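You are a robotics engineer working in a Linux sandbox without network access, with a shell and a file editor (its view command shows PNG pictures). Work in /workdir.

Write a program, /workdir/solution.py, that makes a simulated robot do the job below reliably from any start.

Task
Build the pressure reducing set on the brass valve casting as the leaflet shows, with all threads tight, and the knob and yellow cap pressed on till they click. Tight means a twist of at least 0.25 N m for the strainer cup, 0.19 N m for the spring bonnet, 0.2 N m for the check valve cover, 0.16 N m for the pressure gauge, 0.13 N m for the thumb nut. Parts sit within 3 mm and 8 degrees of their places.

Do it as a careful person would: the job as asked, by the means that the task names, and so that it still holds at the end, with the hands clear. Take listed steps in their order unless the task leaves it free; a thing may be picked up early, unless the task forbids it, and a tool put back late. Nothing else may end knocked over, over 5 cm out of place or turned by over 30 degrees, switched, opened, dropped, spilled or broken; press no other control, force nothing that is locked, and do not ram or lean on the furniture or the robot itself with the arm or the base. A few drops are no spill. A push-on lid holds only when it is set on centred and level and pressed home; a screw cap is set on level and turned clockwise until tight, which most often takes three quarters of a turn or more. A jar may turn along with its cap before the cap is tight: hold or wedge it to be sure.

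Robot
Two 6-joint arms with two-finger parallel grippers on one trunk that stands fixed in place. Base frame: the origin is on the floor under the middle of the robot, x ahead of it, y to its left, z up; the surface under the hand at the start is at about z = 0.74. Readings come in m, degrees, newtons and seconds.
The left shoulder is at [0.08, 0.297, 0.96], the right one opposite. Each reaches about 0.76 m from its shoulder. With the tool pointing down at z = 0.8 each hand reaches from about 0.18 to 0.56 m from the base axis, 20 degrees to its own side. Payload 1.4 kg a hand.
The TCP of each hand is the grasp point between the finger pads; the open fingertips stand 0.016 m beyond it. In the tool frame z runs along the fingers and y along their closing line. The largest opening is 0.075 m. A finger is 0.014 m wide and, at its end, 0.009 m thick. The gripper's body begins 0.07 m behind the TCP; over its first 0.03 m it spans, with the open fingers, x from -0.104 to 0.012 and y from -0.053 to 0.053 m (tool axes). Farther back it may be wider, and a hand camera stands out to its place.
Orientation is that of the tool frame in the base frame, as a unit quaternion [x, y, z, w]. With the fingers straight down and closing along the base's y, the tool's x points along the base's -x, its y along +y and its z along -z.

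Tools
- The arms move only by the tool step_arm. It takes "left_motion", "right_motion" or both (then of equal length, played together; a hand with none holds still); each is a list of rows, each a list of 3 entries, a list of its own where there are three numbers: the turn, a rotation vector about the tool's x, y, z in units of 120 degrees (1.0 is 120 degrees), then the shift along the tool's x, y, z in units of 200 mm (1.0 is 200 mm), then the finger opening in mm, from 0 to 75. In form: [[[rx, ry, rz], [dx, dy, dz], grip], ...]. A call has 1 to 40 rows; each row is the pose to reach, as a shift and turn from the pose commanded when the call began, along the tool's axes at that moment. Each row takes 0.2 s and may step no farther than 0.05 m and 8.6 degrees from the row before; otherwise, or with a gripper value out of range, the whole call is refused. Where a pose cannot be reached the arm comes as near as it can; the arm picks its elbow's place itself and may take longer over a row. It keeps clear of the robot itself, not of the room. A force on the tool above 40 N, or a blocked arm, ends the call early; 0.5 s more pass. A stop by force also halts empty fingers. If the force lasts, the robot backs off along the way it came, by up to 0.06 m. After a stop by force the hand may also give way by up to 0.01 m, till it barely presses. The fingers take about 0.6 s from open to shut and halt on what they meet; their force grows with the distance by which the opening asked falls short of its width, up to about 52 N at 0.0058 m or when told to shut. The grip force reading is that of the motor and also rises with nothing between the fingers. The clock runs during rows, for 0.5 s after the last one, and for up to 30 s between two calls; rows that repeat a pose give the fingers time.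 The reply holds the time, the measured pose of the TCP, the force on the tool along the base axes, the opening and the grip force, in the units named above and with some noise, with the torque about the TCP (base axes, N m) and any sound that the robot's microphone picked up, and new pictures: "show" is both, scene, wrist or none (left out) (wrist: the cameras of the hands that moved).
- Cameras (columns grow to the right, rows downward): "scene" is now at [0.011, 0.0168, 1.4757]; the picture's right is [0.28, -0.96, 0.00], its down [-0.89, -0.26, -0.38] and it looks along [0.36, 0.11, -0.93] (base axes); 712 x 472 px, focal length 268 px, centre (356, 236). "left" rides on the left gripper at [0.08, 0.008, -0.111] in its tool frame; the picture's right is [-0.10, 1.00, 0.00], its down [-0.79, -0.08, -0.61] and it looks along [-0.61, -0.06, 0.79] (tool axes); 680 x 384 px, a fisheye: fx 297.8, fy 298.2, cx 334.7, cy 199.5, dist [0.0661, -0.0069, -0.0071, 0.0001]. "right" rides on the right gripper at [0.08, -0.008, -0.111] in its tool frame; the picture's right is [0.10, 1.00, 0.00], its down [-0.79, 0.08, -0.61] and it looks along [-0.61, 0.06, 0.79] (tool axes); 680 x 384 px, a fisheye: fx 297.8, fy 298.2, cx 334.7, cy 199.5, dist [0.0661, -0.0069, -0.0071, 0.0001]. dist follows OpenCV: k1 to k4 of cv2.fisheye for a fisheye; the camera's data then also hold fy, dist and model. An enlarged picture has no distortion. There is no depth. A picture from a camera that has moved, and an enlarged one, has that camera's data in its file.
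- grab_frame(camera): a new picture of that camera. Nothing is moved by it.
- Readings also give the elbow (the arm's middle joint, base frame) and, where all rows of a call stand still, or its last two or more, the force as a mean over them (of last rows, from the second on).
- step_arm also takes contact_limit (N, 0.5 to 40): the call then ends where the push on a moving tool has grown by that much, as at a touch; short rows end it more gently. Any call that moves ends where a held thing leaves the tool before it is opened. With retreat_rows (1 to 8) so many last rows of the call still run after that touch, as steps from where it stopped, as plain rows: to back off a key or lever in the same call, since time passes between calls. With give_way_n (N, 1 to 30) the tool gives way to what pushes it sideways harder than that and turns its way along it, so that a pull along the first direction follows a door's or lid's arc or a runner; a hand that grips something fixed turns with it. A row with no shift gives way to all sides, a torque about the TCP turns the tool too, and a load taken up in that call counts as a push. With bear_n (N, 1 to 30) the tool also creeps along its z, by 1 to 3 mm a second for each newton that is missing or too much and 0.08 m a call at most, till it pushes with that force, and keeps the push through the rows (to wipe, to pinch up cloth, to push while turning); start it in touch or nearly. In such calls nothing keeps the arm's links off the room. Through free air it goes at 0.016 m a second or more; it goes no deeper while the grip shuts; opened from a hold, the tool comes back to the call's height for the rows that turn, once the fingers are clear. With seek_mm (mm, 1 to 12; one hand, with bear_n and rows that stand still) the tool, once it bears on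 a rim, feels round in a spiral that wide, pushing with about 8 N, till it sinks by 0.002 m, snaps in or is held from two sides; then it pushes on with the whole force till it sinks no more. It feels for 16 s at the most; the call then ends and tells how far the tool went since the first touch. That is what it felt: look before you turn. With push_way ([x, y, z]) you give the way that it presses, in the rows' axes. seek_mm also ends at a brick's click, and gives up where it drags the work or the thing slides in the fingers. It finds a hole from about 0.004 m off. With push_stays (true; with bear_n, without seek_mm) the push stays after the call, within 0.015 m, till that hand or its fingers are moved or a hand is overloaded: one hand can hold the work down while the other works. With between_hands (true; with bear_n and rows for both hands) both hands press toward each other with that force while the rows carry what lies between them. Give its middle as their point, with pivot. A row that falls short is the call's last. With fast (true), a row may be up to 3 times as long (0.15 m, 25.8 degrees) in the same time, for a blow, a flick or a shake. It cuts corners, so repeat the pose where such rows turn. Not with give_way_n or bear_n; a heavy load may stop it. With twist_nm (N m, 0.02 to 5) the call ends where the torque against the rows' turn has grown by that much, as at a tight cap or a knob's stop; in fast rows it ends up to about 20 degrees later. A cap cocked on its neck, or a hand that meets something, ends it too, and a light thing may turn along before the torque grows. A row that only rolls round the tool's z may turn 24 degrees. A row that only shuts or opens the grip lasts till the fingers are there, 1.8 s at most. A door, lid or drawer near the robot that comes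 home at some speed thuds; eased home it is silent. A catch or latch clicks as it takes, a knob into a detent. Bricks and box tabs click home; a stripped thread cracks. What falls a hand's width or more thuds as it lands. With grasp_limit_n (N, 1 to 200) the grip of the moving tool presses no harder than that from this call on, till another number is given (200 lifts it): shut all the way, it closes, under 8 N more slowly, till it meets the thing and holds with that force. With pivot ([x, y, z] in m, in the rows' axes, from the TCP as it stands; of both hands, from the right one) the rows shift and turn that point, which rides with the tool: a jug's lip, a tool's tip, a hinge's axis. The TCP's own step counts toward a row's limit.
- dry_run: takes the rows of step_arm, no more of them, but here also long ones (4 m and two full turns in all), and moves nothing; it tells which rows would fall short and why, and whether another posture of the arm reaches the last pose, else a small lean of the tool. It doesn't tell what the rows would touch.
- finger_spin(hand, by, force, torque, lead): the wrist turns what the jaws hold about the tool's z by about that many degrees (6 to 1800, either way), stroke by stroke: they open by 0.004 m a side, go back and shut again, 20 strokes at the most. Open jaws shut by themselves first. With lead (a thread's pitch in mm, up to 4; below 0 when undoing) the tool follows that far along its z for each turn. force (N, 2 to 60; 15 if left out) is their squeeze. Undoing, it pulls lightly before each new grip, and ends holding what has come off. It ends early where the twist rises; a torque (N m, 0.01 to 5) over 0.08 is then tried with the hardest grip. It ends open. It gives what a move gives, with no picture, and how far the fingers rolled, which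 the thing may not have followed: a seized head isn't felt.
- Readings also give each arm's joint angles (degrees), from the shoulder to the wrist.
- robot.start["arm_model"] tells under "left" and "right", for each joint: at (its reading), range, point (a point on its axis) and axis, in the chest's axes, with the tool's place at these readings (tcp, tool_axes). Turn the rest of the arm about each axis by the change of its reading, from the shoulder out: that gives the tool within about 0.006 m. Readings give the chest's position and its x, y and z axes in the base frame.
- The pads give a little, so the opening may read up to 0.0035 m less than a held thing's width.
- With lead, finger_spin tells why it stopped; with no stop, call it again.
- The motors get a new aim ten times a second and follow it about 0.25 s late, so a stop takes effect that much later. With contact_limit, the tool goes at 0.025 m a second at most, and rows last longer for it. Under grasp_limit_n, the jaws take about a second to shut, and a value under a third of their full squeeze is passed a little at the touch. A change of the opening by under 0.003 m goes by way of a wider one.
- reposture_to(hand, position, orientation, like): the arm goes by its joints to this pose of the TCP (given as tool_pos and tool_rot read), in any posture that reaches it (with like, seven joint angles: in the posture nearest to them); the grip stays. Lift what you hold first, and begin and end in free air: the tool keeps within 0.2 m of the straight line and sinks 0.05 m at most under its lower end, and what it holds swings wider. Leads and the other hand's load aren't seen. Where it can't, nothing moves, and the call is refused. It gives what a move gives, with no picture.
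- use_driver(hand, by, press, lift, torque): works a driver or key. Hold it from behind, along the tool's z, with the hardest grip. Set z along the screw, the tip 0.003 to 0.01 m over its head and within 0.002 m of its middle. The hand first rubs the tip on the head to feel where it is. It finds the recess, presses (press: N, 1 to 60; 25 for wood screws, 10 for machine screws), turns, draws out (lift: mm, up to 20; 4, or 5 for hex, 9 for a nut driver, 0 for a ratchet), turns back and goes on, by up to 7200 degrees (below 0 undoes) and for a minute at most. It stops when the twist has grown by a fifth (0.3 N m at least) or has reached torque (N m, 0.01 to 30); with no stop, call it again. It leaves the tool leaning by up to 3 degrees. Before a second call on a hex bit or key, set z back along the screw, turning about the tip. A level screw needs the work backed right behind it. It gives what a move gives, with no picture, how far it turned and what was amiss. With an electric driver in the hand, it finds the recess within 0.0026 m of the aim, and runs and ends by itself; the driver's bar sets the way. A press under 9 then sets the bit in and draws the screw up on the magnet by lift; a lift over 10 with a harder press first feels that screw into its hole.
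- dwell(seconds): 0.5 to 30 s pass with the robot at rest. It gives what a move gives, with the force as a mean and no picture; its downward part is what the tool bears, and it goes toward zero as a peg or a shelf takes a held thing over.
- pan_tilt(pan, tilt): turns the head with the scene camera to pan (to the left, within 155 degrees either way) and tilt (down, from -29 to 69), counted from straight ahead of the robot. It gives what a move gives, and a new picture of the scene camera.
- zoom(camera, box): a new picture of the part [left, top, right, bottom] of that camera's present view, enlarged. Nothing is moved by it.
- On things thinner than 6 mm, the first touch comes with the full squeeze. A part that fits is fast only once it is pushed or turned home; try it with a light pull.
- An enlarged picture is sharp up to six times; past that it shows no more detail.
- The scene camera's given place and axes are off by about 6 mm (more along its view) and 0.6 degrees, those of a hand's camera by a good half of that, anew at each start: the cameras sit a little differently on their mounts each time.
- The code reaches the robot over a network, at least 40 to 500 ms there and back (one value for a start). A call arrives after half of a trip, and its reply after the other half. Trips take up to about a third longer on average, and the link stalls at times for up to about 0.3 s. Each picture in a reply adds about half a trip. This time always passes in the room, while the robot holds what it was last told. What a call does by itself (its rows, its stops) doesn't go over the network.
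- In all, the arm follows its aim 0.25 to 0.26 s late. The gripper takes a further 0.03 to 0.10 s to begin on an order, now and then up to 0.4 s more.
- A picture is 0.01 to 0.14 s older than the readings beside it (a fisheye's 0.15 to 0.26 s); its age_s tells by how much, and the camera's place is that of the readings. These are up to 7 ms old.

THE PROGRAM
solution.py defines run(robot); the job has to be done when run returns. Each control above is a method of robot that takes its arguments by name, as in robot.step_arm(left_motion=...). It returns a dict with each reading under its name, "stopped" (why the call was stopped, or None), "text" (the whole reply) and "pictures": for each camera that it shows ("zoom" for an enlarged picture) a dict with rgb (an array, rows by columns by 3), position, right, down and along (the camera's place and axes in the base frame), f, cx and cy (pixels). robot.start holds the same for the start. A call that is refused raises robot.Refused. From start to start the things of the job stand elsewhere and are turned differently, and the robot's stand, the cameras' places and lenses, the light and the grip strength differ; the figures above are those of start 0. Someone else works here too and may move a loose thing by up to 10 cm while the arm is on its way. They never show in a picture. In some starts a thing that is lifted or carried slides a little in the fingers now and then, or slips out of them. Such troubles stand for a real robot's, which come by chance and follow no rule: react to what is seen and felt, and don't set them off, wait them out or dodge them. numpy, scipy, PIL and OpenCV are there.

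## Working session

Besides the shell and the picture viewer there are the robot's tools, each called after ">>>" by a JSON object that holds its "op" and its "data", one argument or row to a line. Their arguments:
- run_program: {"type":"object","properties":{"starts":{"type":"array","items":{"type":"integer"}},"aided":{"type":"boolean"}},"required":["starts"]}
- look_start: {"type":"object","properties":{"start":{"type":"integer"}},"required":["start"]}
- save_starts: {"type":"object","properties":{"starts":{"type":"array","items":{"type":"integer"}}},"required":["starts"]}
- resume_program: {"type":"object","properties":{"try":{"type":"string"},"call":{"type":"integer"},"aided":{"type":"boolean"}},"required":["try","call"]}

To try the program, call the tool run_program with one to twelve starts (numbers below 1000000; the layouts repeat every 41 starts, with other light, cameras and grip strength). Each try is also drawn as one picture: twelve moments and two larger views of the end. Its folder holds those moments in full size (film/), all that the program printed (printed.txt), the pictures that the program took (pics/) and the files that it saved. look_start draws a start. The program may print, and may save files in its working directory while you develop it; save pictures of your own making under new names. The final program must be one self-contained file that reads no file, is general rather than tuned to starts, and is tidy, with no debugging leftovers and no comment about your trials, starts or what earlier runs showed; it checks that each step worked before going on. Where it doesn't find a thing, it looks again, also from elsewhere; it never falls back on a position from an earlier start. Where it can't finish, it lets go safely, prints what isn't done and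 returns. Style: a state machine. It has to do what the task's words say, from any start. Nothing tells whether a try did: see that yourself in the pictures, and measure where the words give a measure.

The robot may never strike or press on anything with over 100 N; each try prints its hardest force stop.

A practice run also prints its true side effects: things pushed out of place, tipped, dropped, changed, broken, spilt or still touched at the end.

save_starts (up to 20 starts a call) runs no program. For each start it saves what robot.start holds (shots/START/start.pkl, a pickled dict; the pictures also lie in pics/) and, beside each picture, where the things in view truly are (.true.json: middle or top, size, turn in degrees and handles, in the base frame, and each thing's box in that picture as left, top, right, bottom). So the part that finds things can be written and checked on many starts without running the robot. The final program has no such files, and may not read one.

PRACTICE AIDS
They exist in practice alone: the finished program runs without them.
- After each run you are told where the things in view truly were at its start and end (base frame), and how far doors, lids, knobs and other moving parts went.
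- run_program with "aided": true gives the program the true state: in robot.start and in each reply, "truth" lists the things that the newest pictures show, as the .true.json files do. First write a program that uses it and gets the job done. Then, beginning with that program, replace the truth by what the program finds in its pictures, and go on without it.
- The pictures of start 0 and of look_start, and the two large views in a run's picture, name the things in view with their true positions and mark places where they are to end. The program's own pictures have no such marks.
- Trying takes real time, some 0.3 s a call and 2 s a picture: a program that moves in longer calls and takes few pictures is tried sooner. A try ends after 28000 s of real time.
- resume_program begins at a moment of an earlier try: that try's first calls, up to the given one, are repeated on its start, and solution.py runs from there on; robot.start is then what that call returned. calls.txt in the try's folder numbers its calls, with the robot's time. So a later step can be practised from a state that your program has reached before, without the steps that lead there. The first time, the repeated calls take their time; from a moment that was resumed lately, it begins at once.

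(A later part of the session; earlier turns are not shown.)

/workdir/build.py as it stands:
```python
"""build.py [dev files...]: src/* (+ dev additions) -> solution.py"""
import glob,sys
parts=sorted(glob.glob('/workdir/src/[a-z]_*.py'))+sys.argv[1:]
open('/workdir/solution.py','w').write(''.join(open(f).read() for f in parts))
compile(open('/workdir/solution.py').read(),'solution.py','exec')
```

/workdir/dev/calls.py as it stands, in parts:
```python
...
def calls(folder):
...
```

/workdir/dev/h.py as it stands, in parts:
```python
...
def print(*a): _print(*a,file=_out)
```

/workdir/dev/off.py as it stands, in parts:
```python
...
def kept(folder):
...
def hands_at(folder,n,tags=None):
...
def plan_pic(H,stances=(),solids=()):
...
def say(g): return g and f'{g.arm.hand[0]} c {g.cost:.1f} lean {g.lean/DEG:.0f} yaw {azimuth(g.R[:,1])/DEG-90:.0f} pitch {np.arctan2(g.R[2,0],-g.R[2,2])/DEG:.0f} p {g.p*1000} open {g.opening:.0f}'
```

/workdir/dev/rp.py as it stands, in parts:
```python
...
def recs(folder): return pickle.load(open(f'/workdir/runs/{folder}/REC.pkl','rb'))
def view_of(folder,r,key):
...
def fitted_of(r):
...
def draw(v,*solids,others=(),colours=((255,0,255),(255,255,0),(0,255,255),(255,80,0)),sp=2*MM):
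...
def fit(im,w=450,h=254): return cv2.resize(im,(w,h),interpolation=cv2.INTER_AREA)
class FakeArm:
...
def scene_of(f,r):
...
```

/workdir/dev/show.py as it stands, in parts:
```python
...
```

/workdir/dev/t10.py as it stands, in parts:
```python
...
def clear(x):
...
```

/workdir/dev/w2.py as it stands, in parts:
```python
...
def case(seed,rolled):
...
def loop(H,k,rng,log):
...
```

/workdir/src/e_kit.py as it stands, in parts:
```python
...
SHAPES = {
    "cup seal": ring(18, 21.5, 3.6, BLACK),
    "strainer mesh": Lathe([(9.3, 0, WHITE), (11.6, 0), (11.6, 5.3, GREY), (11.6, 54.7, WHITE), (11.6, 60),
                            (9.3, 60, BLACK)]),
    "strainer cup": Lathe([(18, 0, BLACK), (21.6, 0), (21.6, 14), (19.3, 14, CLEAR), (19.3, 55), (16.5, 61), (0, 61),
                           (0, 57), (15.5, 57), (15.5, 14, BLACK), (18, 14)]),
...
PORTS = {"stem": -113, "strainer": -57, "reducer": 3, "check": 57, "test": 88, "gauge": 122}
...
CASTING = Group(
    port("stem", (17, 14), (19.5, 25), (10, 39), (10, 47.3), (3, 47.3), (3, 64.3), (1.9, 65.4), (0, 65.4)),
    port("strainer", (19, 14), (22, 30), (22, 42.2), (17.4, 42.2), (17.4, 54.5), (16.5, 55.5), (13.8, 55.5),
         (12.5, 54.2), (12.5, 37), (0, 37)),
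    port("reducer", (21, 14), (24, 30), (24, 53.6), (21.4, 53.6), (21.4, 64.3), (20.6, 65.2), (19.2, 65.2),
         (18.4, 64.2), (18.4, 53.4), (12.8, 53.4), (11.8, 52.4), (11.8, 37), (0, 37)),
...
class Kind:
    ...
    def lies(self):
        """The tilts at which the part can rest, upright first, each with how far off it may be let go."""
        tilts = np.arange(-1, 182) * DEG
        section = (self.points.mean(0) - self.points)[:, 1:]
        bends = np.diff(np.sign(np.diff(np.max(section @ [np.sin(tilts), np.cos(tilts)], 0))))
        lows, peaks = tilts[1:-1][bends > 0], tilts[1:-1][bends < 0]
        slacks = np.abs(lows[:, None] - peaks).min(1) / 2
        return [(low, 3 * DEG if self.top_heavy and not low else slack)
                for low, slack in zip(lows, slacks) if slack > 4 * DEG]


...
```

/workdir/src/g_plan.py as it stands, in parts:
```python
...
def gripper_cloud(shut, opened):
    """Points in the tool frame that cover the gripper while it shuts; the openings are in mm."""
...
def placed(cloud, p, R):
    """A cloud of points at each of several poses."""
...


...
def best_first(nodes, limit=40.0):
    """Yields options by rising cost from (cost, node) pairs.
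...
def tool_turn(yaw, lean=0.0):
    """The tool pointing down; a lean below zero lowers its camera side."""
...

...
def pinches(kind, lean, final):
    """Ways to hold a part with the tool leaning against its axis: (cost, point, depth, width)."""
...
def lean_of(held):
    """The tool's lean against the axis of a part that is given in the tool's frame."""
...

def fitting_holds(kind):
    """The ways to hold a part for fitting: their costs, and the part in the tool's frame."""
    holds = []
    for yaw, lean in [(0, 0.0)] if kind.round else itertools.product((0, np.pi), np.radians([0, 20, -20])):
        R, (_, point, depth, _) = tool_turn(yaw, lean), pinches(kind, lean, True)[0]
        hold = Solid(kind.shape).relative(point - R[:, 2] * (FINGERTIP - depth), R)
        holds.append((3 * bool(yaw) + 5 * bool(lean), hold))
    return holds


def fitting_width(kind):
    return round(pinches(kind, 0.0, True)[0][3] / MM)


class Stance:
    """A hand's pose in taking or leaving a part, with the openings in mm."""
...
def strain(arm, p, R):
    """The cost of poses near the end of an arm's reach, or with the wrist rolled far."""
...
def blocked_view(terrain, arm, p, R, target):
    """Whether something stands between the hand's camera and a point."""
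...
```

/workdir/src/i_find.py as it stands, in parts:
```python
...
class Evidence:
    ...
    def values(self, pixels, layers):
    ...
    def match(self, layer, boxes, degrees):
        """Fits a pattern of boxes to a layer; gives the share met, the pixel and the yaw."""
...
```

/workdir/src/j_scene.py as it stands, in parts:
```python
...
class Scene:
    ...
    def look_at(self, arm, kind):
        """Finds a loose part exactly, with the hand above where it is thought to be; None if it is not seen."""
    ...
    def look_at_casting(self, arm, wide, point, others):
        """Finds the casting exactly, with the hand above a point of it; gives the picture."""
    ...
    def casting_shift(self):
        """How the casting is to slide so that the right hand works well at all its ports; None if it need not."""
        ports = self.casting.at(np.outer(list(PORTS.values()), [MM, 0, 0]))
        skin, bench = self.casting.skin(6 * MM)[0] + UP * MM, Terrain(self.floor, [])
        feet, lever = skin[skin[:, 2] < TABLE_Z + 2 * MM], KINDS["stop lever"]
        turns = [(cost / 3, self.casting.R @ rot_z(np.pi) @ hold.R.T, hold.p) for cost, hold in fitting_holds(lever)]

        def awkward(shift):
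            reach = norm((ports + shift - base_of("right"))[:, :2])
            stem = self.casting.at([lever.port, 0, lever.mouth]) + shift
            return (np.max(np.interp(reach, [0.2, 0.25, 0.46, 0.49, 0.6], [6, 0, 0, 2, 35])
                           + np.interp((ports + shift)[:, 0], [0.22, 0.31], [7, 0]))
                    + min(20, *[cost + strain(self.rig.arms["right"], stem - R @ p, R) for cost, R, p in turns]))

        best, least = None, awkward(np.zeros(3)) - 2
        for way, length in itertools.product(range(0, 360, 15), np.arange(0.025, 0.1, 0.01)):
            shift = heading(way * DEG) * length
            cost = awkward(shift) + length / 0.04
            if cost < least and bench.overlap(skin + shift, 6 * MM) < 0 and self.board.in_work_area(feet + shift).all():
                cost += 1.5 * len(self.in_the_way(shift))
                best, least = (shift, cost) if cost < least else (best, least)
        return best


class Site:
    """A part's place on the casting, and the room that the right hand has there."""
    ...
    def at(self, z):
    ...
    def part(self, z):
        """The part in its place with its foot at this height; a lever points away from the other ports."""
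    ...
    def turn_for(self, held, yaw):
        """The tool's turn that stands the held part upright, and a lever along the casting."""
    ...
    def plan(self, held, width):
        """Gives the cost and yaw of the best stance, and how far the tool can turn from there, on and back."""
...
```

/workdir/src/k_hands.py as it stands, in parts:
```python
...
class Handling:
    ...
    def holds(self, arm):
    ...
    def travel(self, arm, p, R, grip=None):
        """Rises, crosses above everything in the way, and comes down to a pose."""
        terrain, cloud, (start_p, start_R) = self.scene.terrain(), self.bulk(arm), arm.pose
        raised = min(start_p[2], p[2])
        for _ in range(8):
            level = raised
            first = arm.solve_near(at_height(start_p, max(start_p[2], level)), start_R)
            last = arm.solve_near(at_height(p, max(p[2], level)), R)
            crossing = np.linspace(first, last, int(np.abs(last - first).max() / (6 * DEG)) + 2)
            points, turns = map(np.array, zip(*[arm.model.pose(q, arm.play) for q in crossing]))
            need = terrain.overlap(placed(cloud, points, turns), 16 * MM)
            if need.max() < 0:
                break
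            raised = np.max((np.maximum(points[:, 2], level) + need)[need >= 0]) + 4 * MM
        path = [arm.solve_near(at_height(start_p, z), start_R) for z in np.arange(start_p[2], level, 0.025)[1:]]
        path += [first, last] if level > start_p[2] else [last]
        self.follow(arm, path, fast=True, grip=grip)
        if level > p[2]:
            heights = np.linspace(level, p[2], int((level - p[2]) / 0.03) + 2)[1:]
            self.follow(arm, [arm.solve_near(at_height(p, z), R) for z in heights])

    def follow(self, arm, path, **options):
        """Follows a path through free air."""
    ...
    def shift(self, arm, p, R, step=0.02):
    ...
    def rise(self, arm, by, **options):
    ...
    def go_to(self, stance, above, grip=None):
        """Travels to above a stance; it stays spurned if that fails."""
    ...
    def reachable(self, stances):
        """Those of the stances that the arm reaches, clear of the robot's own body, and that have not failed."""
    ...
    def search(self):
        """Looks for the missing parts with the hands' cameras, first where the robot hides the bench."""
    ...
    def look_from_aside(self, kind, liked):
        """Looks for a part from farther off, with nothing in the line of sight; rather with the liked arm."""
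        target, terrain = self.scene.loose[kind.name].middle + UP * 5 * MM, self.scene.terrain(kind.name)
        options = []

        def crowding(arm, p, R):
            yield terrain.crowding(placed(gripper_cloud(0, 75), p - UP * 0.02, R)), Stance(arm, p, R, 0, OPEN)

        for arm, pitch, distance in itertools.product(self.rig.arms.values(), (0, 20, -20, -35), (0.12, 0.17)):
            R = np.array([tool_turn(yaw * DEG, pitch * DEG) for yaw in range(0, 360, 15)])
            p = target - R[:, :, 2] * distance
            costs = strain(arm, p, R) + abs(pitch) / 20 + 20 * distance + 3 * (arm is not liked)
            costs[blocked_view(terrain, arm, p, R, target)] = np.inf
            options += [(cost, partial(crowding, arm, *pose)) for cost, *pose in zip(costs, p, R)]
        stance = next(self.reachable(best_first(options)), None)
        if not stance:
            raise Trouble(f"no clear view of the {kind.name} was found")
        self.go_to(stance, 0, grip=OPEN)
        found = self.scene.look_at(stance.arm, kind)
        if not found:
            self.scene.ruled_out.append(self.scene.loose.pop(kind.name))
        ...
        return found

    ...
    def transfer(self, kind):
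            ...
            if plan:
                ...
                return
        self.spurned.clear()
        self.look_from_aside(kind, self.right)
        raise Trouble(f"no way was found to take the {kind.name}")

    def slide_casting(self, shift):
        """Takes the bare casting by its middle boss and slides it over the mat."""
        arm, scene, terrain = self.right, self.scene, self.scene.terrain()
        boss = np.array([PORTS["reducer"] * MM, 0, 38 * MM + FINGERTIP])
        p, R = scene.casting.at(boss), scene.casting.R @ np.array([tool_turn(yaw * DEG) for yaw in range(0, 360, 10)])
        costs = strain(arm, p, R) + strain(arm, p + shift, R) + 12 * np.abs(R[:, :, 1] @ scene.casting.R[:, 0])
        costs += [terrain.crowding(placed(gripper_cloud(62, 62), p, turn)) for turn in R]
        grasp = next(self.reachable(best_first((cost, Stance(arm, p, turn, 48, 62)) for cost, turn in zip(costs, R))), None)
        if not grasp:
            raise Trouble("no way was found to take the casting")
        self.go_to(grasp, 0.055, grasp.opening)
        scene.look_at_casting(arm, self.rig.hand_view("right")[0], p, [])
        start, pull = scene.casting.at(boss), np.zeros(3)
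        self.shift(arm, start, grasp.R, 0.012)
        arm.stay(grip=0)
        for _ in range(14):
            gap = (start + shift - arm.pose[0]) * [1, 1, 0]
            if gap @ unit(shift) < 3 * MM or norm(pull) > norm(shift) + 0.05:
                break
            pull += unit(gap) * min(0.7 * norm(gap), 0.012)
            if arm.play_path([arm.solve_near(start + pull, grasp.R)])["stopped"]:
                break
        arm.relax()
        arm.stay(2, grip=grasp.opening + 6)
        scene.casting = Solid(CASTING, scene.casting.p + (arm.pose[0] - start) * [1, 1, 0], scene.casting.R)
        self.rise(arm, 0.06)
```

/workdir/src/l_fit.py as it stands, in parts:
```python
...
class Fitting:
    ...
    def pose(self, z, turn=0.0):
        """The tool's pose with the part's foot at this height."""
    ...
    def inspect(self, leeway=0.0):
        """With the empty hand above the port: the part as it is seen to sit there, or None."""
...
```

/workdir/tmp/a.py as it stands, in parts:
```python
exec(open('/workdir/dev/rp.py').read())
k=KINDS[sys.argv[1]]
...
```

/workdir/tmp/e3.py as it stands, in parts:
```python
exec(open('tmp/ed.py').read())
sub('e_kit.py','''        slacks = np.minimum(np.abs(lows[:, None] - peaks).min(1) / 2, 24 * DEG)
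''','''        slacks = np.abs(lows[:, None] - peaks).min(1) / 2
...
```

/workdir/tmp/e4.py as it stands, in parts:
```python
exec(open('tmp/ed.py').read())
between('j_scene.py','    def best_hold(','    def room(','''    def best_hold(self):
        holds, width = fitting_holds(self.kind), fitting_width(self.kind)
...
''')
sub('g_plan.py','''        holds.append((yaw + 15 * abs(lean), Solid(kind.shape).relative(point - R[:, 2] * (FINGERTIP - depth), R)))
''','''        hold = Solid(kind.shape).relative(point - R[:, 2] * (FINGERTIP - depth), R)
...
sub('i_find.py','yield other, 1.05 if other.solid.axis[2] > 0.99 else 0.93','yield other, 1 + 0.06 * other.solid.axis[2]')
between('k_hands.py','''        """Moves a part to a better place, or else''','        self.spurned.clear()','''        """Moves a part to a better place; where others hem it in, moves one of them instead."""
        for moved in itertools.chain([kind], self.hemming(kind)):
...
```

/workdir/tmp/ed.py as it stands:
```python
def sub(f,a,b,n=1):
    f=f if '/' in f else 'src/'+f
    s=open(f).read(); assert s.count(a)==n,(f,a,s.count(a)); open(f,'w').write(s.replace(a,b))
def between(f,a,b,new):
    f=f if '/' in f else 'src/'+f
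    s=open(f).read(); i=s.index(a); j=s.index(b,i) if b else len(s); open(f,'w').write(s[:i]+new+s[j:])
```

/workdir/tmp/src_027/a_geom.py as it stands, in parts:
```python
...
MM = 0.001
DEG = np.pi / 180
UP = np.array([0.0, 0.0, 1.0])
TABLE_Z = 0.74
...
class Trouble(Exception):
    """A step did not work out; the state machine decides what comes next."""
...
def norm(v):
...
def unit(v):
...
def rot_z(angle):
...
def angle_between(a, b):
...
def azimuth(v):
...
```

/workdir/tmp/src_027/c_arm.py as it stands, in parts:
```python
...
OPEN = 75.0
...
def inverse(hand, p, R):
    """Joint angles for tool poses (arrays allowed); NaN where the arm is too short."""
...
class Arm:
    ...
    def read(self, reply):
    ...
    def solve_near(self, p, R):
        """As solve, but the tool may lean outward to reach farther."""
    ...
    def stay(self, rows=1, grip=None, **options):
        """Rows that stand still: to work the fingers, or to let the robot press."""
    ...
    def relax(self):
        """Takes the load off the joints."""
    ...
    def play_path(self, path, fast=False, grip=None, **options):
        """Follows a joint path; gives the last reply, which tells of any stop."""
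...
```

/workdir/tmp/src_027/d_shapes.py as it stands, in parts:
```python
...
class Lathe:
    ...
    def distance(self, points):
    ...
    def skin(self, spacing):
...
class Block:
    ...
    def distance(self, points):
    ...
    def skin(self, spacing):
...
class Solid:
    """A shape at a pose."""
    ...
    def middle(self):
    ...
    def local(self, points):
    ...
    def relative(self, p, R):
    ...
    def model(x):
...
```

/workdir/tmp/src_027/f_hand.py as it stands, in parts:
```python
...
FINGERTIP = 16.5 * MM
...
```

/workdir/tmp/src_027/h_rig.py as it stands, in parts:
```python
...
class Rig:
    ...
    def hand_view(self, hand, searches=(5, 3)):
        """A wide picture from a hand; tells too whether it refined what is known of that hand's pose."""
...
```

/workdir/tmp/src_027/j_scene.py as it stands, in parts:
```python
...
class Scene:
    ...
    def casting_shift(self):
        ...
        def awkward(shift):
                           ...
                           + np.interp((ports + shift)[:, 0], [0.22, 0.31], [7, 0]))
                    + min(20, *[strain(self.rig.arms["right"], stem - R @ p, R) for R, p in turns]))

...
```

View /workdir/tmp/m.png

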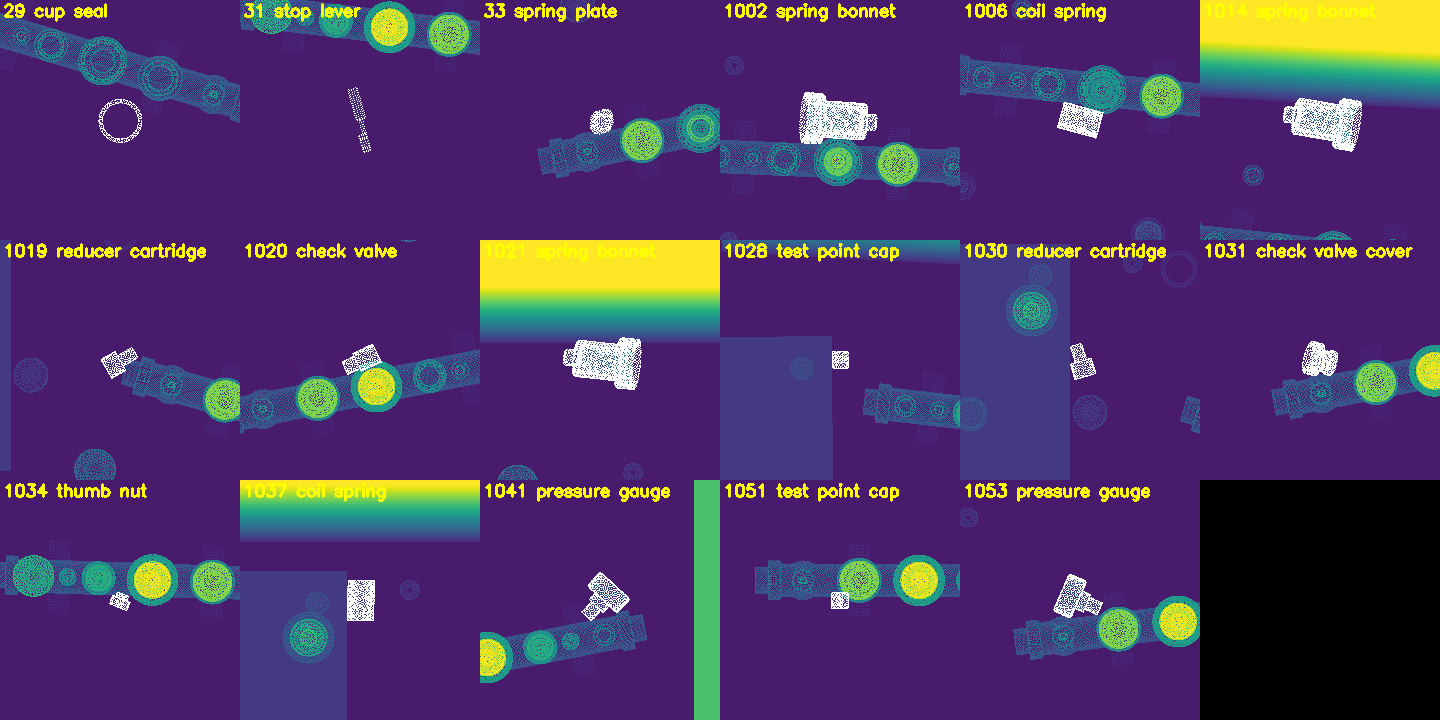

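```bash
cd /workdir && awk '/^== pressure gauge/{f=1} /^== stop/{f=0} f' runs/027_start16/OUT.txt | cut -c1-170 | head -30; grep -m1 SURVEY runs/027_start16/OUT.txt; python3 dev/show.py 027_start16 1052 1062 right | cut -c1-200; awk '/^== pressure gauge/{f=1} /^== stop/{f=0} f' runs/026_start19/OUT.txt | cut -c1-170 | head -8;  python3 dev/show.py 026_start19 992 1000 right | cut -c1-200
```

```text
== pressure gauge t 1305
  look l pressure gauge mat 1 c0.38 s0.38 [0.56] moved [0.53 0.32 0.2 ] tilt 180 None n 989
    closed at [ 0.92 -0.64  0.09]
  pick l pressure gauge c 6.1 lean 132 at [ 0.3 -0.1] w 41/39.2 ok True t 1323
    held [0.44, 0.39, 0.39, 0.36, 0.35, 0.29, 0.41, 0.2] d [-0.33 -0.03 -0.01] axis [42.55 -0.27]
  put [ 0.38 -0.    0.77] q 1
  look l pressure gauge mat 1 c0.00 s0.25 [0.73] moved [-16.35   5.22  -0.68] tilt 89 None n 1015
  pick l pressure gauge c 8.5 lean 42 at [0.4  0.02] w 41/56.9 ok False t 1343
  look l pressure gauge mat 1 c0.36 s0.17 [0.78] moved [ 0.53 -0.27  0.34] tilt 89 None n 1020
    closed at [-0.9   0.52 -1.98]
  pick l pressure gauge c 8.4 lean 42 at [0.38 0.02] w 41/39.5 ok True t 1361
    held [0.93] d [-0.62 -0.15 -0.39] axis [39.45  0.  ]
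  put [0.39 0.01 0.75] q 0
  look r pressure gauge mat 1 c1.04 s0.90 [0.86] moved [-0.78  0.09  0.35] tilt 0 None n 1049
    closed at [-0.46 -0.18  0.08]
  pick r pressure gauge c 1.2 lean 0 at [0.39 0.01] w 41/39.0 ok True t 1390
    yaw -30 span -105 100 d 350
!! fit the pressure gauge slipped out of the fingers t 1394 n 1060 None
Setback in fit: the pressure gauge slipped out of the fingers
SURVEY t 1409 missing [] casting [ 358.77 -286.55] -74 sh 0.51 tilted {'pressure gauge': 180} mem 376
  look l pressure gauge mat 1 c0.47 s0.47 [0.49] moved [0.55 0.01 0.23] tilt 180 180 n 1086
    closed at [-0.68  1.22 -1.5 ]
  pick l pressure gauge c 6.1 lean 132 at [ 0.45 -0.18] w 41/39.0 ok True t 1438
    held [0.39, 0.35, 0.45, 0.4, 0.38, 0.28, 0.4, 0.24] d [-0.7  -0.02  0.48] axis [43.69 -0.3 ]
  put [0.3  0.   0.77] q 1
  look l pressure gauge mat 1 c0.00 s0.19 [0.53] moved [-17.2    0.55  -1.02] tilt 91 90 n 1116
  pick l pressure gauge c 6.9 lean 42 at [0.32 0.02] w 41/57.3 ok False t 1457
  look r pressure gauge mat 1 c0.16 s0.46 [0.44] moved [2.01 1.82 0.12] tilt 90 90 n 1123
    closed at [-0.86 -1.19 -1.56]
  pick r pressure gauge c 0.9 lean -90 at [0.3  0.02] w 41/39.1 ok True t 1477
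SURVEY t 13 missing [] casting [ 358.8  -287.08] -72 sh 0.55 tilted {'pressure gauge': 180} mem 300
1052 repo    t 1384.1 [388.   15.5 802.9] F [2.9, 3.8, 1.1] T -0.02 w 56.6 0.0 roll 2.3  
1053 repo    t 1384.9 [386.2  14.2 796.8] F [-3.6, -2.3, 0.5] T -0.07 w 56.6 0.0 roll 1.9  
1054 repo    t 1385.8 [387.3  14.9 797.2] F [-1.2, -0.2, 0.3] T 0.01 w 56.6 0.2 roll 2.0  
1055 repo    t 1386.7 [388.1  15.2 800. ] F [-0.6, 0.5, -1.3] T 0.01 w 56.6 0.0 roll 2.0  
1056 repo    t 1387.5 [387.2  15.6 799.7] F [3.6, 3.0, 0.2] T 0.04 w 56.6 0.0 roll 2.0  
1057 step 1 0  t 1389.0 [387.1  15.1 799.8] F [-3.1, -2.4, -0.1] T -0.02 w 39.0 51.4 roll 2.0  
1058 step 3 0  t 1390.2 [387.9  15.2 826.5] F [-0.8, -0.3, -2.7] T 0.04 w 39.0 52.0 roll 2.1  
1059 step 8 0 {'fast': True} t 1393.0 [ 382.5 -418.6  859.5] F [-0.2, -0.7, 0.5] T 0.02 w 0.2 40.0 roll 11.9 stopped in row 8 (right hand): the held thing left the tool; the commanded pose is now the 
1060 dwel   {'seconds': 0.5} t 1394.1 [ 382.6 -418.6  859.5] F [0.2, -0.1, 0.2] T 0.02 w 0.2 40.0 roll 11.9  
1061 repo    t 1394.9 [ 382.6 -419.   859.5] F [-0.1, -0.1, -0.2] T -0.03 w 0.2 39.8 roll 11.9  
1062 step 1 8  t 1395.9 [ 382.5 -418.7  859.5] F [0.5, -0.3, 0.3] T 0.0 w 8.1 0.1 roll 11.9  
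== pressure gauge t 1311
  look r pressure gauge mat 1 c1.01 s1.01 [0.92] moved [-0.27  0.43  0.3 ] tilt 0 0 n 991
  pick r pressure gauge F200 c 1.2 lean 0 at [ 0.49 -0.14] w 41/39.3 ok True t 1326
    yaw 100 span -75 15 d 482
!! fit the pressure gauge slipped out of the fingers t 1328 n 999 {'name': 'pressure gauge', 'centre': [0.491, -0.14, 0.761], 'size': [0.04, 0.04, 0.042], 'yaw': -171.0, 
Setback in fit: the pressure gauge slipped out of the fingers
!! find the casting was not found t 1344 n 1019 {'name': 'pressure gauge', 'centre': [0.349, -0.14, 0.761], 'size': [0.04, 0.04, 0.042], 'yaw': 137.0, 'tilt': 90, 'foot_t
Setback in find: the casting was not found
992 repo    t 1319.1 [ 492.1 -135.1  806.6] F [0.5, 1.1, 1.2] T -0.03 w 56.8 0.0 roll 3.3  
993 step 2 57  t 1320.1 [ 492.1 -136.   790.8] F [-4.8, -1.6, 0.7] T -0.01 w 56.8 0.0 roll 3.3  
994 repo    t 1321.0 [ 491.1 -137.3  784.9] F [3.0, 1.9, 1.4] T -0.04 w 56.8 0.1 roll 3.3  
995 repo    t 1321.8 [ 491.7 -136.5  788.3] F [-6.0, -2.4, 0.6] T -0.04 w 56.8 0.0 roll 3.1  
996 repo    t 1322.7 [ 493.4 -134.5  787.6] F [2.7, 0.8, 1.1] T 0.0 w 56.8 0.1 roll 3.1  
997 step 1 0 {'grasp_limit_n': 200} t 1324.2 [ 492.6 -134.7  785.3] F [0.5, 0.1, 1.7] T 0.04 w 39.3 54.9 roll 3.2  
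998 step 3 0  t 1325.5 [ 491.  -136.3  810. ] F [-2.4, -0.8, -2.6] T -0.02 w 39.3 54.8 roll 3.1  
999 step 9 0 {'fast': True} t 1328.4 [ 543.3 -332.   860.8] F [0.0, 0.0, -0.2] T 0.0 w 0.0 37.9 roll -101.0 stopped in row 9 (right hand): the held thing left the tool; the commanded pose is now the m
1000 repo    t 1329.2 [ 543.4 -332.   860.8] F [0.6, -0.7, 0.5] T 0.02 w 0.0 37.7 roll -101.1  
```

```bash
cd /workdir && cat > tmp/e5.py <<'EOF'
exec(open('tmp/ed.py').read())
between('e_kit.py','''        slacks = np.abs(lows''','''

KINDS =''','''        slacks = [np.min(peaks[peaks > low] - low, initial=np.pi / 2) / 2 for low in lows]
        return [(low, 3 * DEG if self.top_heavy and not low else slack)
                for low, slack in zip(lows, slacks) if slack > 4 * DEG]
''')
sub('k_hands.py','self.follow(arm, path, fast=True, grip=grip)','self.follow(arm, path, fast=not self.holds(arm), grip=grip)')
between('k_hands.py','''        self.spurned.clear()
        self.look_from_aside(kind, self.right)''',None,'''        self.spurned.clear()
        if self.scene.casting.distance(self.look_from_aside(kind, self.right).skin(3 * MM)[0]).min() < 15 * MM:
            self.push_casting(self.scene.loose[kind.name])
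        raise Trouble(f"no way was found to take the {kind.name} as it lay")

    # ---- moving the casting

    def drag(self, arm, R, shift):
        """Moves the tool level by so much against the casting's friction."""
        start, pull = arm.pose[0], np.zeros(3)
        for _ in range(14):
            gap = (start + shift - arm.pose[0]) * [1, 1, 0]
            if gap @ unit(shift) < 3 * MM or norm(pull) > norm(shift) + 0.05:
                break
            pull += unit(gap) * min(0.7 * norm(gap), 0.012)
            if arm.play_path([arm.solve_near(start + pull, R)])["stopped"]:
                break
        arm.relax()
        self.scene.casting = Solid(CASTING, self.scene.casting.p + (arm.pose[0] - start) * [1, 1, 0], self.scene.casting.R)

    def slide_casting(self, shift):
        """Takes the bare casting by its middle boss and slides it over the mat."""
        arm, scene, terrain = self.right, self.scene, self.scene.terrain()
        boss = np.array([PORTS["reducer"] * MM, 0, 38 * MM + FINGERTIP])
        p, R = scene.casting.at(boss), scene.casting.R @ np.array([tool_turn(yaw * DEG) for yaw in range(0, 360, 10)])
        costs = strain(arm, p, R) + strain(arm, p + shift, R) + 12 * np.abs(R[:, :, 1] @ scene.casting.R[:, 0])
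        costs += [terrain.crowding(placed(gripper_cloud(62, 62), p, turn)) for turn in R]
        grasps = best_first((cost, Stance(arm, p, turn, 48, 62)) for cost, turn in zip(costs, R))
        grasp = next(self.reachable(grasps), None)
        if not grasp:
            raise Trouble("no way was found to take the casting")
        self.go_to(grasp, 0.055, grasp.opening)
        scene.look_at_casting(arm, self.rig.hand_view("right")[0], p, [])
        self.shift(arm, scene.casting.at(boss), grasp.R, 0.012)
        arm.stay(grip=0)
        self.drag(arm, grasp.R, shift)
        arm.stay(2, grip=grasp.opening + 6)
        self.rise(arm, 0.06)

    def push_casting(self, part):
        """Pushes the casting away from a part that lies against it, with the shut fingers."""
        casting, terrain, options = self.scene.casting, self.scene.terrain(), []
        along, side, _ = casting.local(part.middle)
        way = -np.sign(side) * casting.R[:, 1]

        def crowding(arm, p, R):
            cloud = placed(gripper_cloud(0, 0), p + np.outer([-0.005, 0.005], way), R).reshape(-1, 3)
            yield terrain.crowding(cloud), Stance(arm, p, R, 0, 0)

        for arm, station, pitch in itertools.product(self.rig.arms.values(), np.arange(-0.15, 0.151, 0.01), (0, 20, -20)):
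            R = np.array([tool_turn(yaw * DEG, pitch * DEG) for yaw in range(0, 360, 15)])
            p = casting.at([station, np.sign(side) * 0.036, 0.014]) - R[:, :, 2] * FINGERTIP
            costs = strain(arm, p, R) + strain(arm, p + 0.06 * way, R) + abs(station - along) / 0.01 + abs(pitch) / 20
            options += [(cost, partial(crowding, arm, *pose)) for cost, *pose in zip(costs, p, R)]
        stance = next(self.reachable(best_first(options, 20)), None)
        if stance:
            self.go_to(stance, 0.09, grip=0)
            self.rig.hand_view(stance.arm.hand)
            self.shift(stance.arm, stance.p, stance.R, 0.012)
            self.drag(stance.arm, stance.R, 0.04 * way)
            self.shift(stance.arm, stance.arm.pose[0] - 8 * MM * way, stance.R)
            self.rise(stance.arm, 0.1)
''')
EOF
python3 tmp/e5.py && python3 build.py && cat > dev/w4.py <<'EOF'
__name__='x'
exec(open('/workdir/dev/w2.py').read())
for k in KINDS.values(): print(k.name, [(round(a/DEG),round(b/DEG)) for a,b in k.lies],end='; ')
class Done(Exception): pass
for seed in map(int,sys.argv[1:]):
    H,k,lie,f,rng=case(seed,seed>=1000); p=H.scene.loose[k.name]
    def go(st,*a,**kw): print(say(st),end=' '); raise Done
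    H.go_to=go; print(seed,k.name,'local',H.scene.casting.local(p.middle)[:2]*1000,end=' ')
    for fn in (lambda:H.look_from_aside(k,H.right),lambda:H.push_casting(p)):
        t=time.time()
        try: fn(); print('none',end=' ')
        except Done: pass
        except Trouble as e: print(e,end=' ')
        print(f'{time.time()-t:.1f}s',end=' || ')
    print()
EOF
python3 dev/w4.py 29 33 1002 1006 1019 1020 1031 1034 1041 1051 1053; python3 dev/w2.py 19 1
```

```text
cup seal [(0, 44), (180, 45)]; strainer mesh [(0, 10), (90, 34), (180, 45)]; strainer cup [(0, 18), (93, 30), (180, 45)]; reducer cartridge [(0, 20), (90, 38), (180, 45)]; diaphragm [(0, 38), (180, 45)]; slip ring [(0, 37), (90, 8), (180, 45)]; coil spring [(0, 16), (90, 28), (180, 45)]; spring plate [(0, 26), (53, 16), (130, 14), (180, 45)]; spring bonnet [(0, 20), (99, 36), (180, 45)]; setting knob [(0, 32), (90, 12), (180, 45)]; fibre washer [(0, 44), (180, 45)]; check valve [(0, 16), (90, 36), (180, 45)]; check valve cover [(0, 26), (105, 18), (180, 45)]; test point cap [(0, 22), (90, 25), (180, 45)]; pressure gauge [(0, 3), (61, 10), (90, 17), (180, 45)]; stop lever [(0, 28), (90, 16), (180, 45)]; thumb nut [(0, 19), (54, 10), (90, 17), (180, 45)]; 29 cup seal local [-31.28  52.29] r c 2.4 lean 0 yaw 15 pitch 0 p [ 394.58 -248.99  866.8 ] open 75 0.2s || r c 4.4 lean 0 yaw -255 pitch 0 p [ 407.66 -262.04  770.5 ] open 0 0.9s || 
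33 spring plate local [-87.64  56.54] r c 2.4 lean 0 yaw 30 pitch 0 p [ 345.   -135.98  877.99] open 75 0.1s || r c 4.0 lean 0 yaw 60 pitch 0 p [ 322.37 -128.08  769.7 ] open 0 0.7s || 
1002 spring bonnet local [  2.83 -41.47] r c 2.5 lean 0 yaw 15 pitch 0 p [ 456.34 -246.53  886.85] open 75 0.1s || r c 7.4 lean 0 yaw 15 pitch 0 p [ 453.82 -179.18  770.2 ] open 0 0.9s || 
1006 coil spring local [21.46 32.3 ] r c 2.8 lean 0 yaw 15 pitch 0 p [ 476.4  -155.74  878.2 ] open 75 0.1s || r c 6.6 lean 0 yaw -225 pitch 20 p [ 472.72 -113.04  769.28] open 0 0.9s || 
1019 reducer cartridge local [-168.17    9.38] r c 3.7 lean 0 yaw -210 pitch 0 p [474.8    0.69 876.  ] open 75 0.1s || r c 6.1 lean 0 yaw 90 pitch -20 p [495.45 -29.69 769.52] open 0 0.6s || 
1020 check valve local [-7.32 28.57] r c 3.8 lean 0 yaw -75 pitch 0 p [ 333.85 -221.42  925.  ] open 75 0.1s || r c 5.0 lean 0 yaw 0 pitch 20 p [ 340.44 -187.92  768.8 ] open 0 0.9s || 
1031 check valve cover local [-106.89   32.35] r c 2.4 lean 0 yaw 30 pitch 0 p [ 318.   -123.25  880.29] open 75 0.1s || r c 5.9 lean 0 yaw 30 pitch 0 p [315.14 -90.06 769.84] open 0 0.8s || 
1034 thumb nut local [34.21 21.87] r c 3.4 lean 0 yaw 15 pitch 0 p [ 393.68 -211.11  924.4 ] open 75 0.1s || r c 9.1 lean 0 yaw -225 pitch 20 p [ 377.12 -160.88  769.5 ] open 0 0.6s || 
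1041 pressure gauge local [125.34  33.92] r c 2.4 lean 0 yaw -15 pitch 0 p [ 364.5  -351.41  885.3 ] open 75 0.1s || r c 4.2 lean 0 yaw 0 pitch 0 p [ 359.81 -316.32  769.93] open 0 0.8s || 
1051 test point cap local [-76.11 -20.38] r c 3.4 lean 0 yaw 15 pitch -20 p [ 283.12 -247.2   865.86] open 75 0.1s || r c 6.0 lean 0 yaw -225 pitch 20 p [ 303.17 -218.68  769.6 ] open 0 0.6s || 
1053 pressure gauge local [-91.19  33.11] r c 2.7 lean 0 yaw 15 pitch 0 p [438.91 -96.05 885.3 ] open 75 0.1s || r c 6.7 lean 0 yaw 15 pitch 0 p [436.86 -57.19 770.5 ] open 0 0.7s || 
19 | n1 | 7 | spring plate | lie 53 | [465. -63.] | r c4 L6>0 c1 | 3s
```

```bash
cd /workdir && cat > dev/w5.py <<'EOF'
__name__='x'
exec(open('/workdir/dev/w2.py').read())
class Done(Exception): pass
def last(f,kind):
    return [r for r in kept(f)['recs'] if r.get('kind')==kind and r['tag']=='look']
for f,kind,idx in (('027_start2','spring plate',0),('027_start11','thumb nut',0),('027_start3','check valve',0),('027_start3','stop lever',-1),('027_start5','stop lever',-1),('027_start9','check valve cover',0),('027_start9','check valve cover',-1),('027_start7','test point cap',0)):
    L=last(f,kind); k=KINDS[kind]
    if not L:
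        r=[r for r in kept(f)['recs'] if kind in r['loose'] and len(r['fitted'])<=list(KINDS).index(kind)][-1]
    else: r=L[idx]
    H=hands_at(f,r['n']); S=H.scene
    if kind not in S.loose: S.loose[kind]=Solid(k.shape,*r['was'])
    def go(st,*a,**kw): print('aside',say(st),end=' '); raise Done
    H.go_to=go; print(f,kind,r['n'],S.loose[kind].middle[:2]*1000,end=' ')
    try: H.look_from_aside(k,H.right)
    except Done: pass
    if kind=='stop lever':
        site=Site(S,k); print([(c,round(site.plan(h,fitting_width(k))[0],1)) for c,h in fitting_holds(k)],end=' ')
    log=[]; print(loop(H,k,np.random.default_rng(0),log),log)
    if kind=='test point cap':
        try: H.push_casting(S.loose[kind])
        except Done: pass
EOF
python3 dev/w5.py
```

```text
027_start2 spring plate 513 [191.97 185.01] aside r c 3.9 lean 0 yaw -225 pitch -20 p [220.99 155.99 867.26] open 75 0 []
027_start11 thumb nut 1370 [183.07 157.87] aside r c 3.9 lean 0 yaw -210 pitch -20 p [218.61 137.35 864.66] open 75 0 []
027_start3 check valve 906 [179.15 300.32] aside r c 5.7 lean 0 yaw -240 pitch -35 p [227.9  215.88 894.25] open 75 2 ['l c3 L96>1 c14', 'l c8 L42>0 c10']
027_start3 stop lever 1662 [243.7   21.93] aside r c 2.4 lean 0 yaw 60 pitch 0 p [243.7   21.93 870.71] open 75 [(0, np.float64(3.0)), (5, np.float64(3.0)), (5, np.float64(inf)), (3, np.float64(inf)), (8, np.float64(inf)), (8, np.float64(inf))] 1 ['l c1 L0>0 c5']
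027_start5 stop lever 1776 [346.6  -29.56] aside r c 2.5 lean 0 yaw 45 pitch 0 p [346.6  -29.56 870.7 ] open 75 [(0, np.float64(inf)), (5, np.float64(inf)), (5, np.float64(inf)), (3, np.float64(inf)), (8, np.float64(inf)), (8, np.float64(inf))] 0 []
027_start9 check valve cover 915 [ 318.86 -108.33] aside r c 2.4 lean 0 yaw 45 pitch 0 p [ 318.86 -108.33  880.27] open 75 2 ['l c3 L108>1 c14', 'l c11 L60>0 c6']
027_start9 check valve cover 1271 [ 305.35 -219.43] aside r c 2.4 lean 0 yaw 15 pitch 0 p [ 305.35 -219.43  880.38] open 75 1 ['l c10 L54>0 c4']
027_start7 test point cap 1367 [534.34 -33.18] Traceback (most recent call last):
  File "/workdir/dev/w5.py", line 15, in <module>
    try: H.look_from_aside(k,H.right)
         ~~~~~~~~~~~~~~~~~^^^^^^^^^^^
  File "/workdir/src/k_hands.py", line 150, in look_from_aside
    raise Trouble(f"no clear view of the {kind.name} was found")
x.Trouble: no clear view of the test point cap was found
```

```bash
cd /workdir && cat > tmp/e6.py <<'EOF'
exec(open('tmp/ed.py').read())
sub('k_hands.py','costs[blocked_view(terrain, arm, p, R, target)] = np.inf','costs += 12 * blocked_view(terrain, arm, p, R, target)')
sub('k_hands.py','''        if not stance:
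            raise Trouble(f"no clear view of the {kind.name} was found")
        self.go_to(stance, 0, grip=OPEN)
        found = self.scene.look_at(stance.arm, kind)
''','''        if stance:
            self.go_to(stance, 0, grip=OPEN)
        found = stance and self.scene.look_at(stance.arm, kind)
''')
EOF
python3 tmp/e6.py; python3 dev/w5.py | tail -2; rm -f tmp/m.png; cat > dev/w6.py <<'EOF'
__name__='x'
exec(open('/workdir/dev/w2.py').read())
H=hands_at('027_start5',1776); S=H.scene; k=KINDS['stop lever']; site=Site(S,k); print(site.at(0),azimuth(S.casting.R[:,0])/DEG,H.right.model.x[:6]/DEG); st=[]
for c,h in fitting_holds(k):
    R=site.turn_for(h,0); p=site.at(k.start)-R@h.p; q=inverse('right',p,R)-H.right.model.x[:6]
    print(c,round(lean_of(h)/DEG),q/DEG,strain(H.right,p,R),site.around.crowding(placed(gripper_cloud(17,25),p,R)),'left',strain(H.rig.arms['left'],p,R)); st.append(Stance(None,p,R,17,25))
r=kept('027_start5')['recs'][0]; print(r['casting'][0],azimuth(r['casting'][1][:,0])/DEG)
cv2.imwrite('tmp/m.png',plan_pic(H,st[:1])[...,::-1])
EOF
python3 dev/w6.py; grep -n "slid" runs/027_start5/OUT.txt
```

```text
027_start7 test point cap 1367 [534.34 -33.18] aside r c 15.5 lean 0 yaw 30 pitch -20 p [498.79 -53.7  865.86] open 75 None ['NOWAY']
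aside r c 9.4 lean 0 yaw 15 pitch -20 p [552.6  -55.37 769.5 ] open 0 [ 0.46 -0.05  0.74] -108.25478800389064 [-0.13  0.47 -0.25  1.53  0.82 -0.96]
0 0 [ 37.65  75.39  23.09  79.77  -0.82 -33.27] inf 2.5 left 0.9282209240283927
5 20 [ 40.96    nan    nan    nan -10.95 -28.41] inf 2.5 left 0.6470001270936329
5 -20 [ 33.28  48.03  75.24  39.11  11.5  -35.91] 0.23659369389340335 inf left inf
3 0 [ 31.44  48.76  74.64  54.86  -0.82 140.52] inf 6 left inf
8 20 [ 26.12  39.1   99.05  25.86  13.36 136.99] inf inf left inf
8 -20 [ 36.16    nan    nan    nan -12.34 146.91] inf 2.5 left 0.7619975365259524
[ 0.49 -0.15  0.74] -99.28426528970571
4:  slid [-72.44 -19.41   0.  ] [-68.73 -17.89   0.01]
```

View /workdir/tmp/m.png

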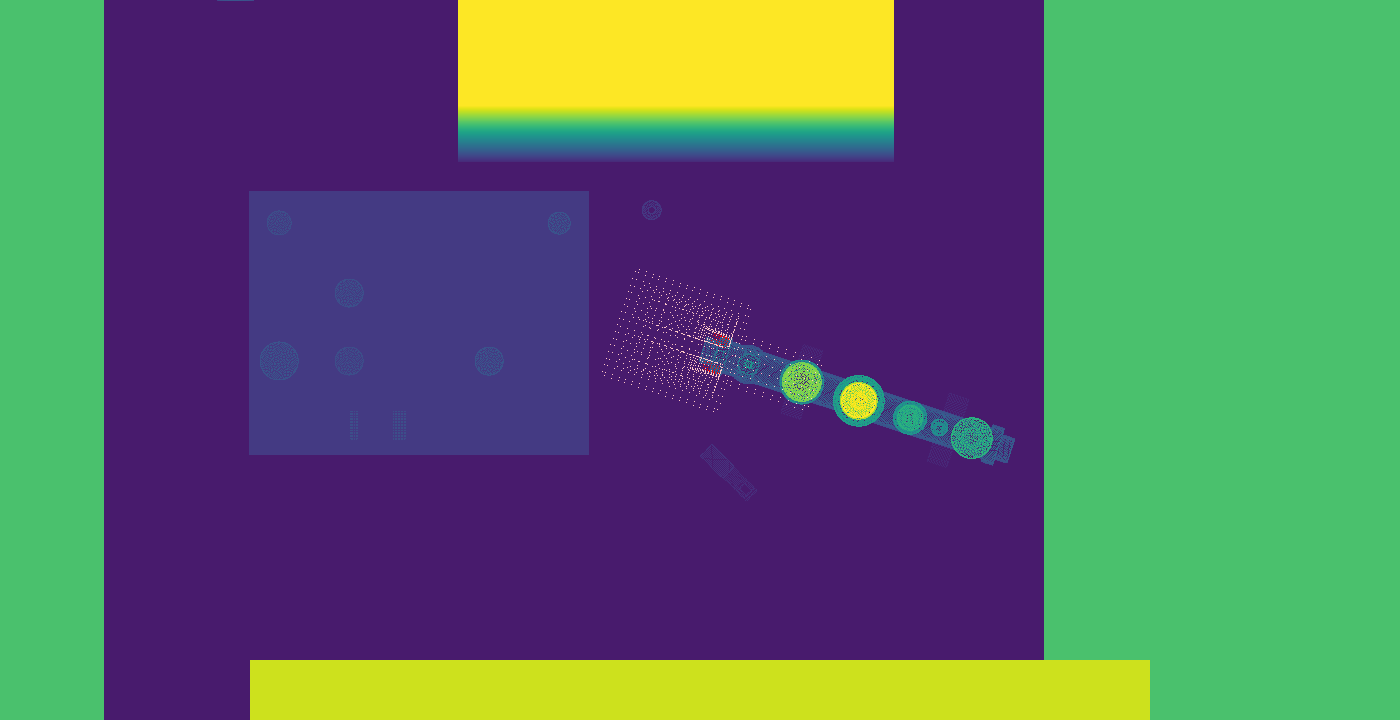

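```bash
cd /workdir && cat > tmp/e7.py <<'EOF'
exec(open('tmp/ed.py').read())
between('g_plan.py','def fitting_holds','def fitting_width','''def fitting_holds(kind, leans=(0, 10, -10, 20, -20)):
    """The ways to hold a part for fitting: their costs, and the part in the tool's frame."""
    holds = []
    for yaw, lean in [(0, 0)] if kind.round else itertools.product((0, 180), leans):
        R, (_, point, depth, _) = tool_turn(yaw * DEG, lean * DEG), pinches(kind, lean * DEG, True)[0]
        hold = Solid(kind.shape).relative(point - R[:, 2] * (FINGERTIP - depth), R)
        holds.append((yaw / 60 + abs(lean) / 3, hold))
    return holds


''')
sub('j_scene.py','''        turns = [(cost / 3, self.casting.R @ rot_z(np.pi) @ hold.R.T, hold.p) for cost, hold in fitting_holds(lever)]
''','''        turns = [(self.casting.R @ rot_z(np.pi) @ hold.R.T, hold.p) for _, hold in fitting_holds(lever, [0])]
''')
sub('j_scene.py','min(20, *[cost + strain(self.rig.arms["right"], stem - R @ p, R) for cost, R, p in turns]))','min(20, *[strain(self.rig.arms["right"], stem - R @ p, R) for R, p in turns]))')
EOF
python3 tmp/e7.py; python3 dev/w5.py | grep lever | sed 's/np.float64//g'; cat > dev/w7.py <<'EOF'
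"""replays inspect on check records, also for the next part (absent)"""
exec(open('/workdir/dev/rp.py').read())
import time
SH=[]; _r=refine
def refine(*a,**k): r=_r(*a,**k); SH.append(r[1]); return r
for f in sys.argv[1:]:
    out=[]
    for r in recs(f):
        if r['tag']!='check': continue
        names=list(KINDS); i=names.index(r['kind'])
        for name in names[i:i+2]:
            k=KINDS[name]
            if k.fix or k.height>k.diameter or abs(k.port-KINDS[r['kind']].port)>0.001: continue
            if name==r['kind'] and not (r['true'] and r['true'][2]>5): continue
            S=scene_of(f,r); S.look_at_casting=lambda *a:None; F=object.__new__(Fitting); F.kind=k; F.scene=S; F.rig=S.rig; F.arm=FakeArm('right',*r['arms']['right']); F.arm.stay=lambda **k:None; F.fast=True
            F.site=object.__new__(Site); F.site.scene=S; F.site.kind=k; SH.clear(); t=time.time(); p=F.inspect(0.1); n=len(np.arange(k.seat,k.mouth+2*MM,3*MM))
            out.append(f"{name[-6:]}{'' if name==r['kind'] else '(abs)'} {max(SH[:n]):.2f}/{max(SH[n:],default=0):.2f} {p and (round(angle_between(p.axis,UP)/DEG),round((p.p[2]-TABLE_Z)*1000,1))}")
    print(f[9:],*out,sep=' | ')
EOF
python3 dev/w7.py 027_start{5,11,2,3,4,6,7,9,12}
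```

```text
027_start3 stop lever 1662 [243.7   21.93] aside r c 2.4 lean 0 yaw 60 pitch 0 p [243.7   21.93 870.71] open 75 [(0.0, (3.0)), (3.3333333333333335, (3.0)), (3.3333333333333335, (3.0)), (6.666666666666667, (3.0)), (6.666666666666667, (inf)), (3.0, (inf)), (6.333333333333334, (inf)), (6.333333333333334, (inf)), (9.666666666666668, (inf)), (9.666666666666668, (inf))] 1 ['l c1 L0>0 c5']
027_start5 stop lever 1776 [346.6  -29.56] aside r c 2.5 lean 0 yaw 45 pitch 0 p [346.6  -29.56 870.7 ] open 75 [(0.0, (inf)), (3.3333333333333335, (inf)), (3.3333333333333335, (3.4)), (6.666666666666667, (inf)), (6.666666666666667, (inf)), (3.0, (inf)), (6.333333333333334, (inf)), (6.333333333333334, (inf)), (9.666666666666668, (inf)), (9.666666666666668, (inf))] 0 []
5 | phragm(abs) 0.52/0.53 None | p ring(abs) 0.49/0.54 None | p ring 0.47/0.90 (14, np.float64(61.8)) | p ring 0.51/0.90 (14, np.float64(62.1)) |  plate(abs) 0.50/0.44 None
11 | phragm(abs) 0.51/0.50 None | p ring(abs) 0.57/0.56 None | p ring 0.49/0.92 (15, np.float64(61.4)) | p ring 0.50/0.57 None |  plate(abs) 0.44/0.45 None
2 | phragm(abs) 0.49/0.50 None | p ring(abs) 0.61/0.00 (2, np.float64(55.4)) |  plate(abs) 0.43/0.42 None
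3 | phragm(abs) 0.56/0.50 None | p ring(abs) 0.54/0.56 None |  plate(abs) 0.51/0.46 None
4 | phragm(abs) 0.54/0.53 None | p ring(abs) 0.52/0.59 None |  plate(abs) 0.50/0.51 None
6 | phragm(abs) 0.49/0.49 None | p ring(abs) 0.52/0.58 None |  plate(abs) 0.59/0.53 None
7 | phragm(abs) 0.53/0.52 None | p ring(abs) 0.45/0.59 None |  plate(abs) 0.61/0.00 (0, np.float64(90.8))
9 | phragm(abs) 0.56/0.50 None | p ring(abs) 0.60/0.58 None |  plate(abs) 0.45/0.47 None
12 | phragm(abs) 0.56/0.52 None | p ring(abs) 0.58/0.58 None |  plate(abs) 0.45/0.46 None
```

```bash
cd /workdir && rm -f tmp/m.png; python3 - <<'EOF'
exec(open('/workdir/dev/rp.py').read())
import collections
D=collections.defaultdict(list)
for f in glob.glob('runs/027_start*/OUT.txt'):
    for l in open(f):
        if l.startswith('== '): k=re.match(r'== (.*) t ',l)[1]
        m=re.search(r'SEEN.* sh ([\d.]+) TRUE',l)
        if m and 'BAD' not in l: D[k].append(float(m[1]))
for k in KINDS: print(k,KINDS[k].plain,sorted(D[k])[:4],end=' | ')
f='027_start11'; ims=[]
for r in recs(f):
    if r['tag']=='check' and r['kind']=='slip ring':
        v=view_of(f,r,'zoom'); c,b=fitted_of(r); ims.append(fit(draw(v,Solid(SHAPES['slip ring'],c.at([0.003,0,0.057])),sp=5*MM),680,384)); print(r['true'])
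cv2.imwrite('tmp/m.png',np.hstack(ims)[...,::-1])
EOF
```

```text
cup seal 0.7 [0.84, 0.85, 0.86, 0.86] | strainer mesh 0.5 [0.6, 0.75, 0.78, 0.78] | strainer cup 0.55 [0.77, 0.78, 0.78, 0.79] | reducer cartridge 0.65 [0.89, 0.89, 0.89, 0.9] | diaphragm 0.7 [0.89, 0.89, 0.9, 0.9] | slip ring 0.7 [0.92, 0.92, 0.92, 0.93] | coil spring 0.43 [0.6, 0.64, 0.66, 0.74] | spring plate 0.7 [0.89, 0.9, 0.9, 0.9] | spring bonnet 0.6 [0.79, 0.82, 0.84, 0.85] | setting knob 0.6 [0.86, 0.88, 0.88, 0.89] | fibre washer 0.8 [0.89, 0.91, 0.92, 0.92] | check valve 0.55 [0.81, 0.88, 0.9, 0.91] | check valve cover 0.55 [0.61, 0.7, 0.74, 0.75] | test point cap 0.6 [0.81, 0.82, 0.82, 0.84] | pressure gauge 0.6 [0.84, 0.87, 0.9, 0.91] | stop lever 0.6 [0.8, 0.82, 0.82, 0.84] | thumb nut 0.6 [0.78, 0.79, 0.79, 0.81] | (array([-1.22,  1.9 ]), -1.9999999999999531, 15)
(array([-1.22,  1.9 ]), -1.9999999999999531, 15)
```

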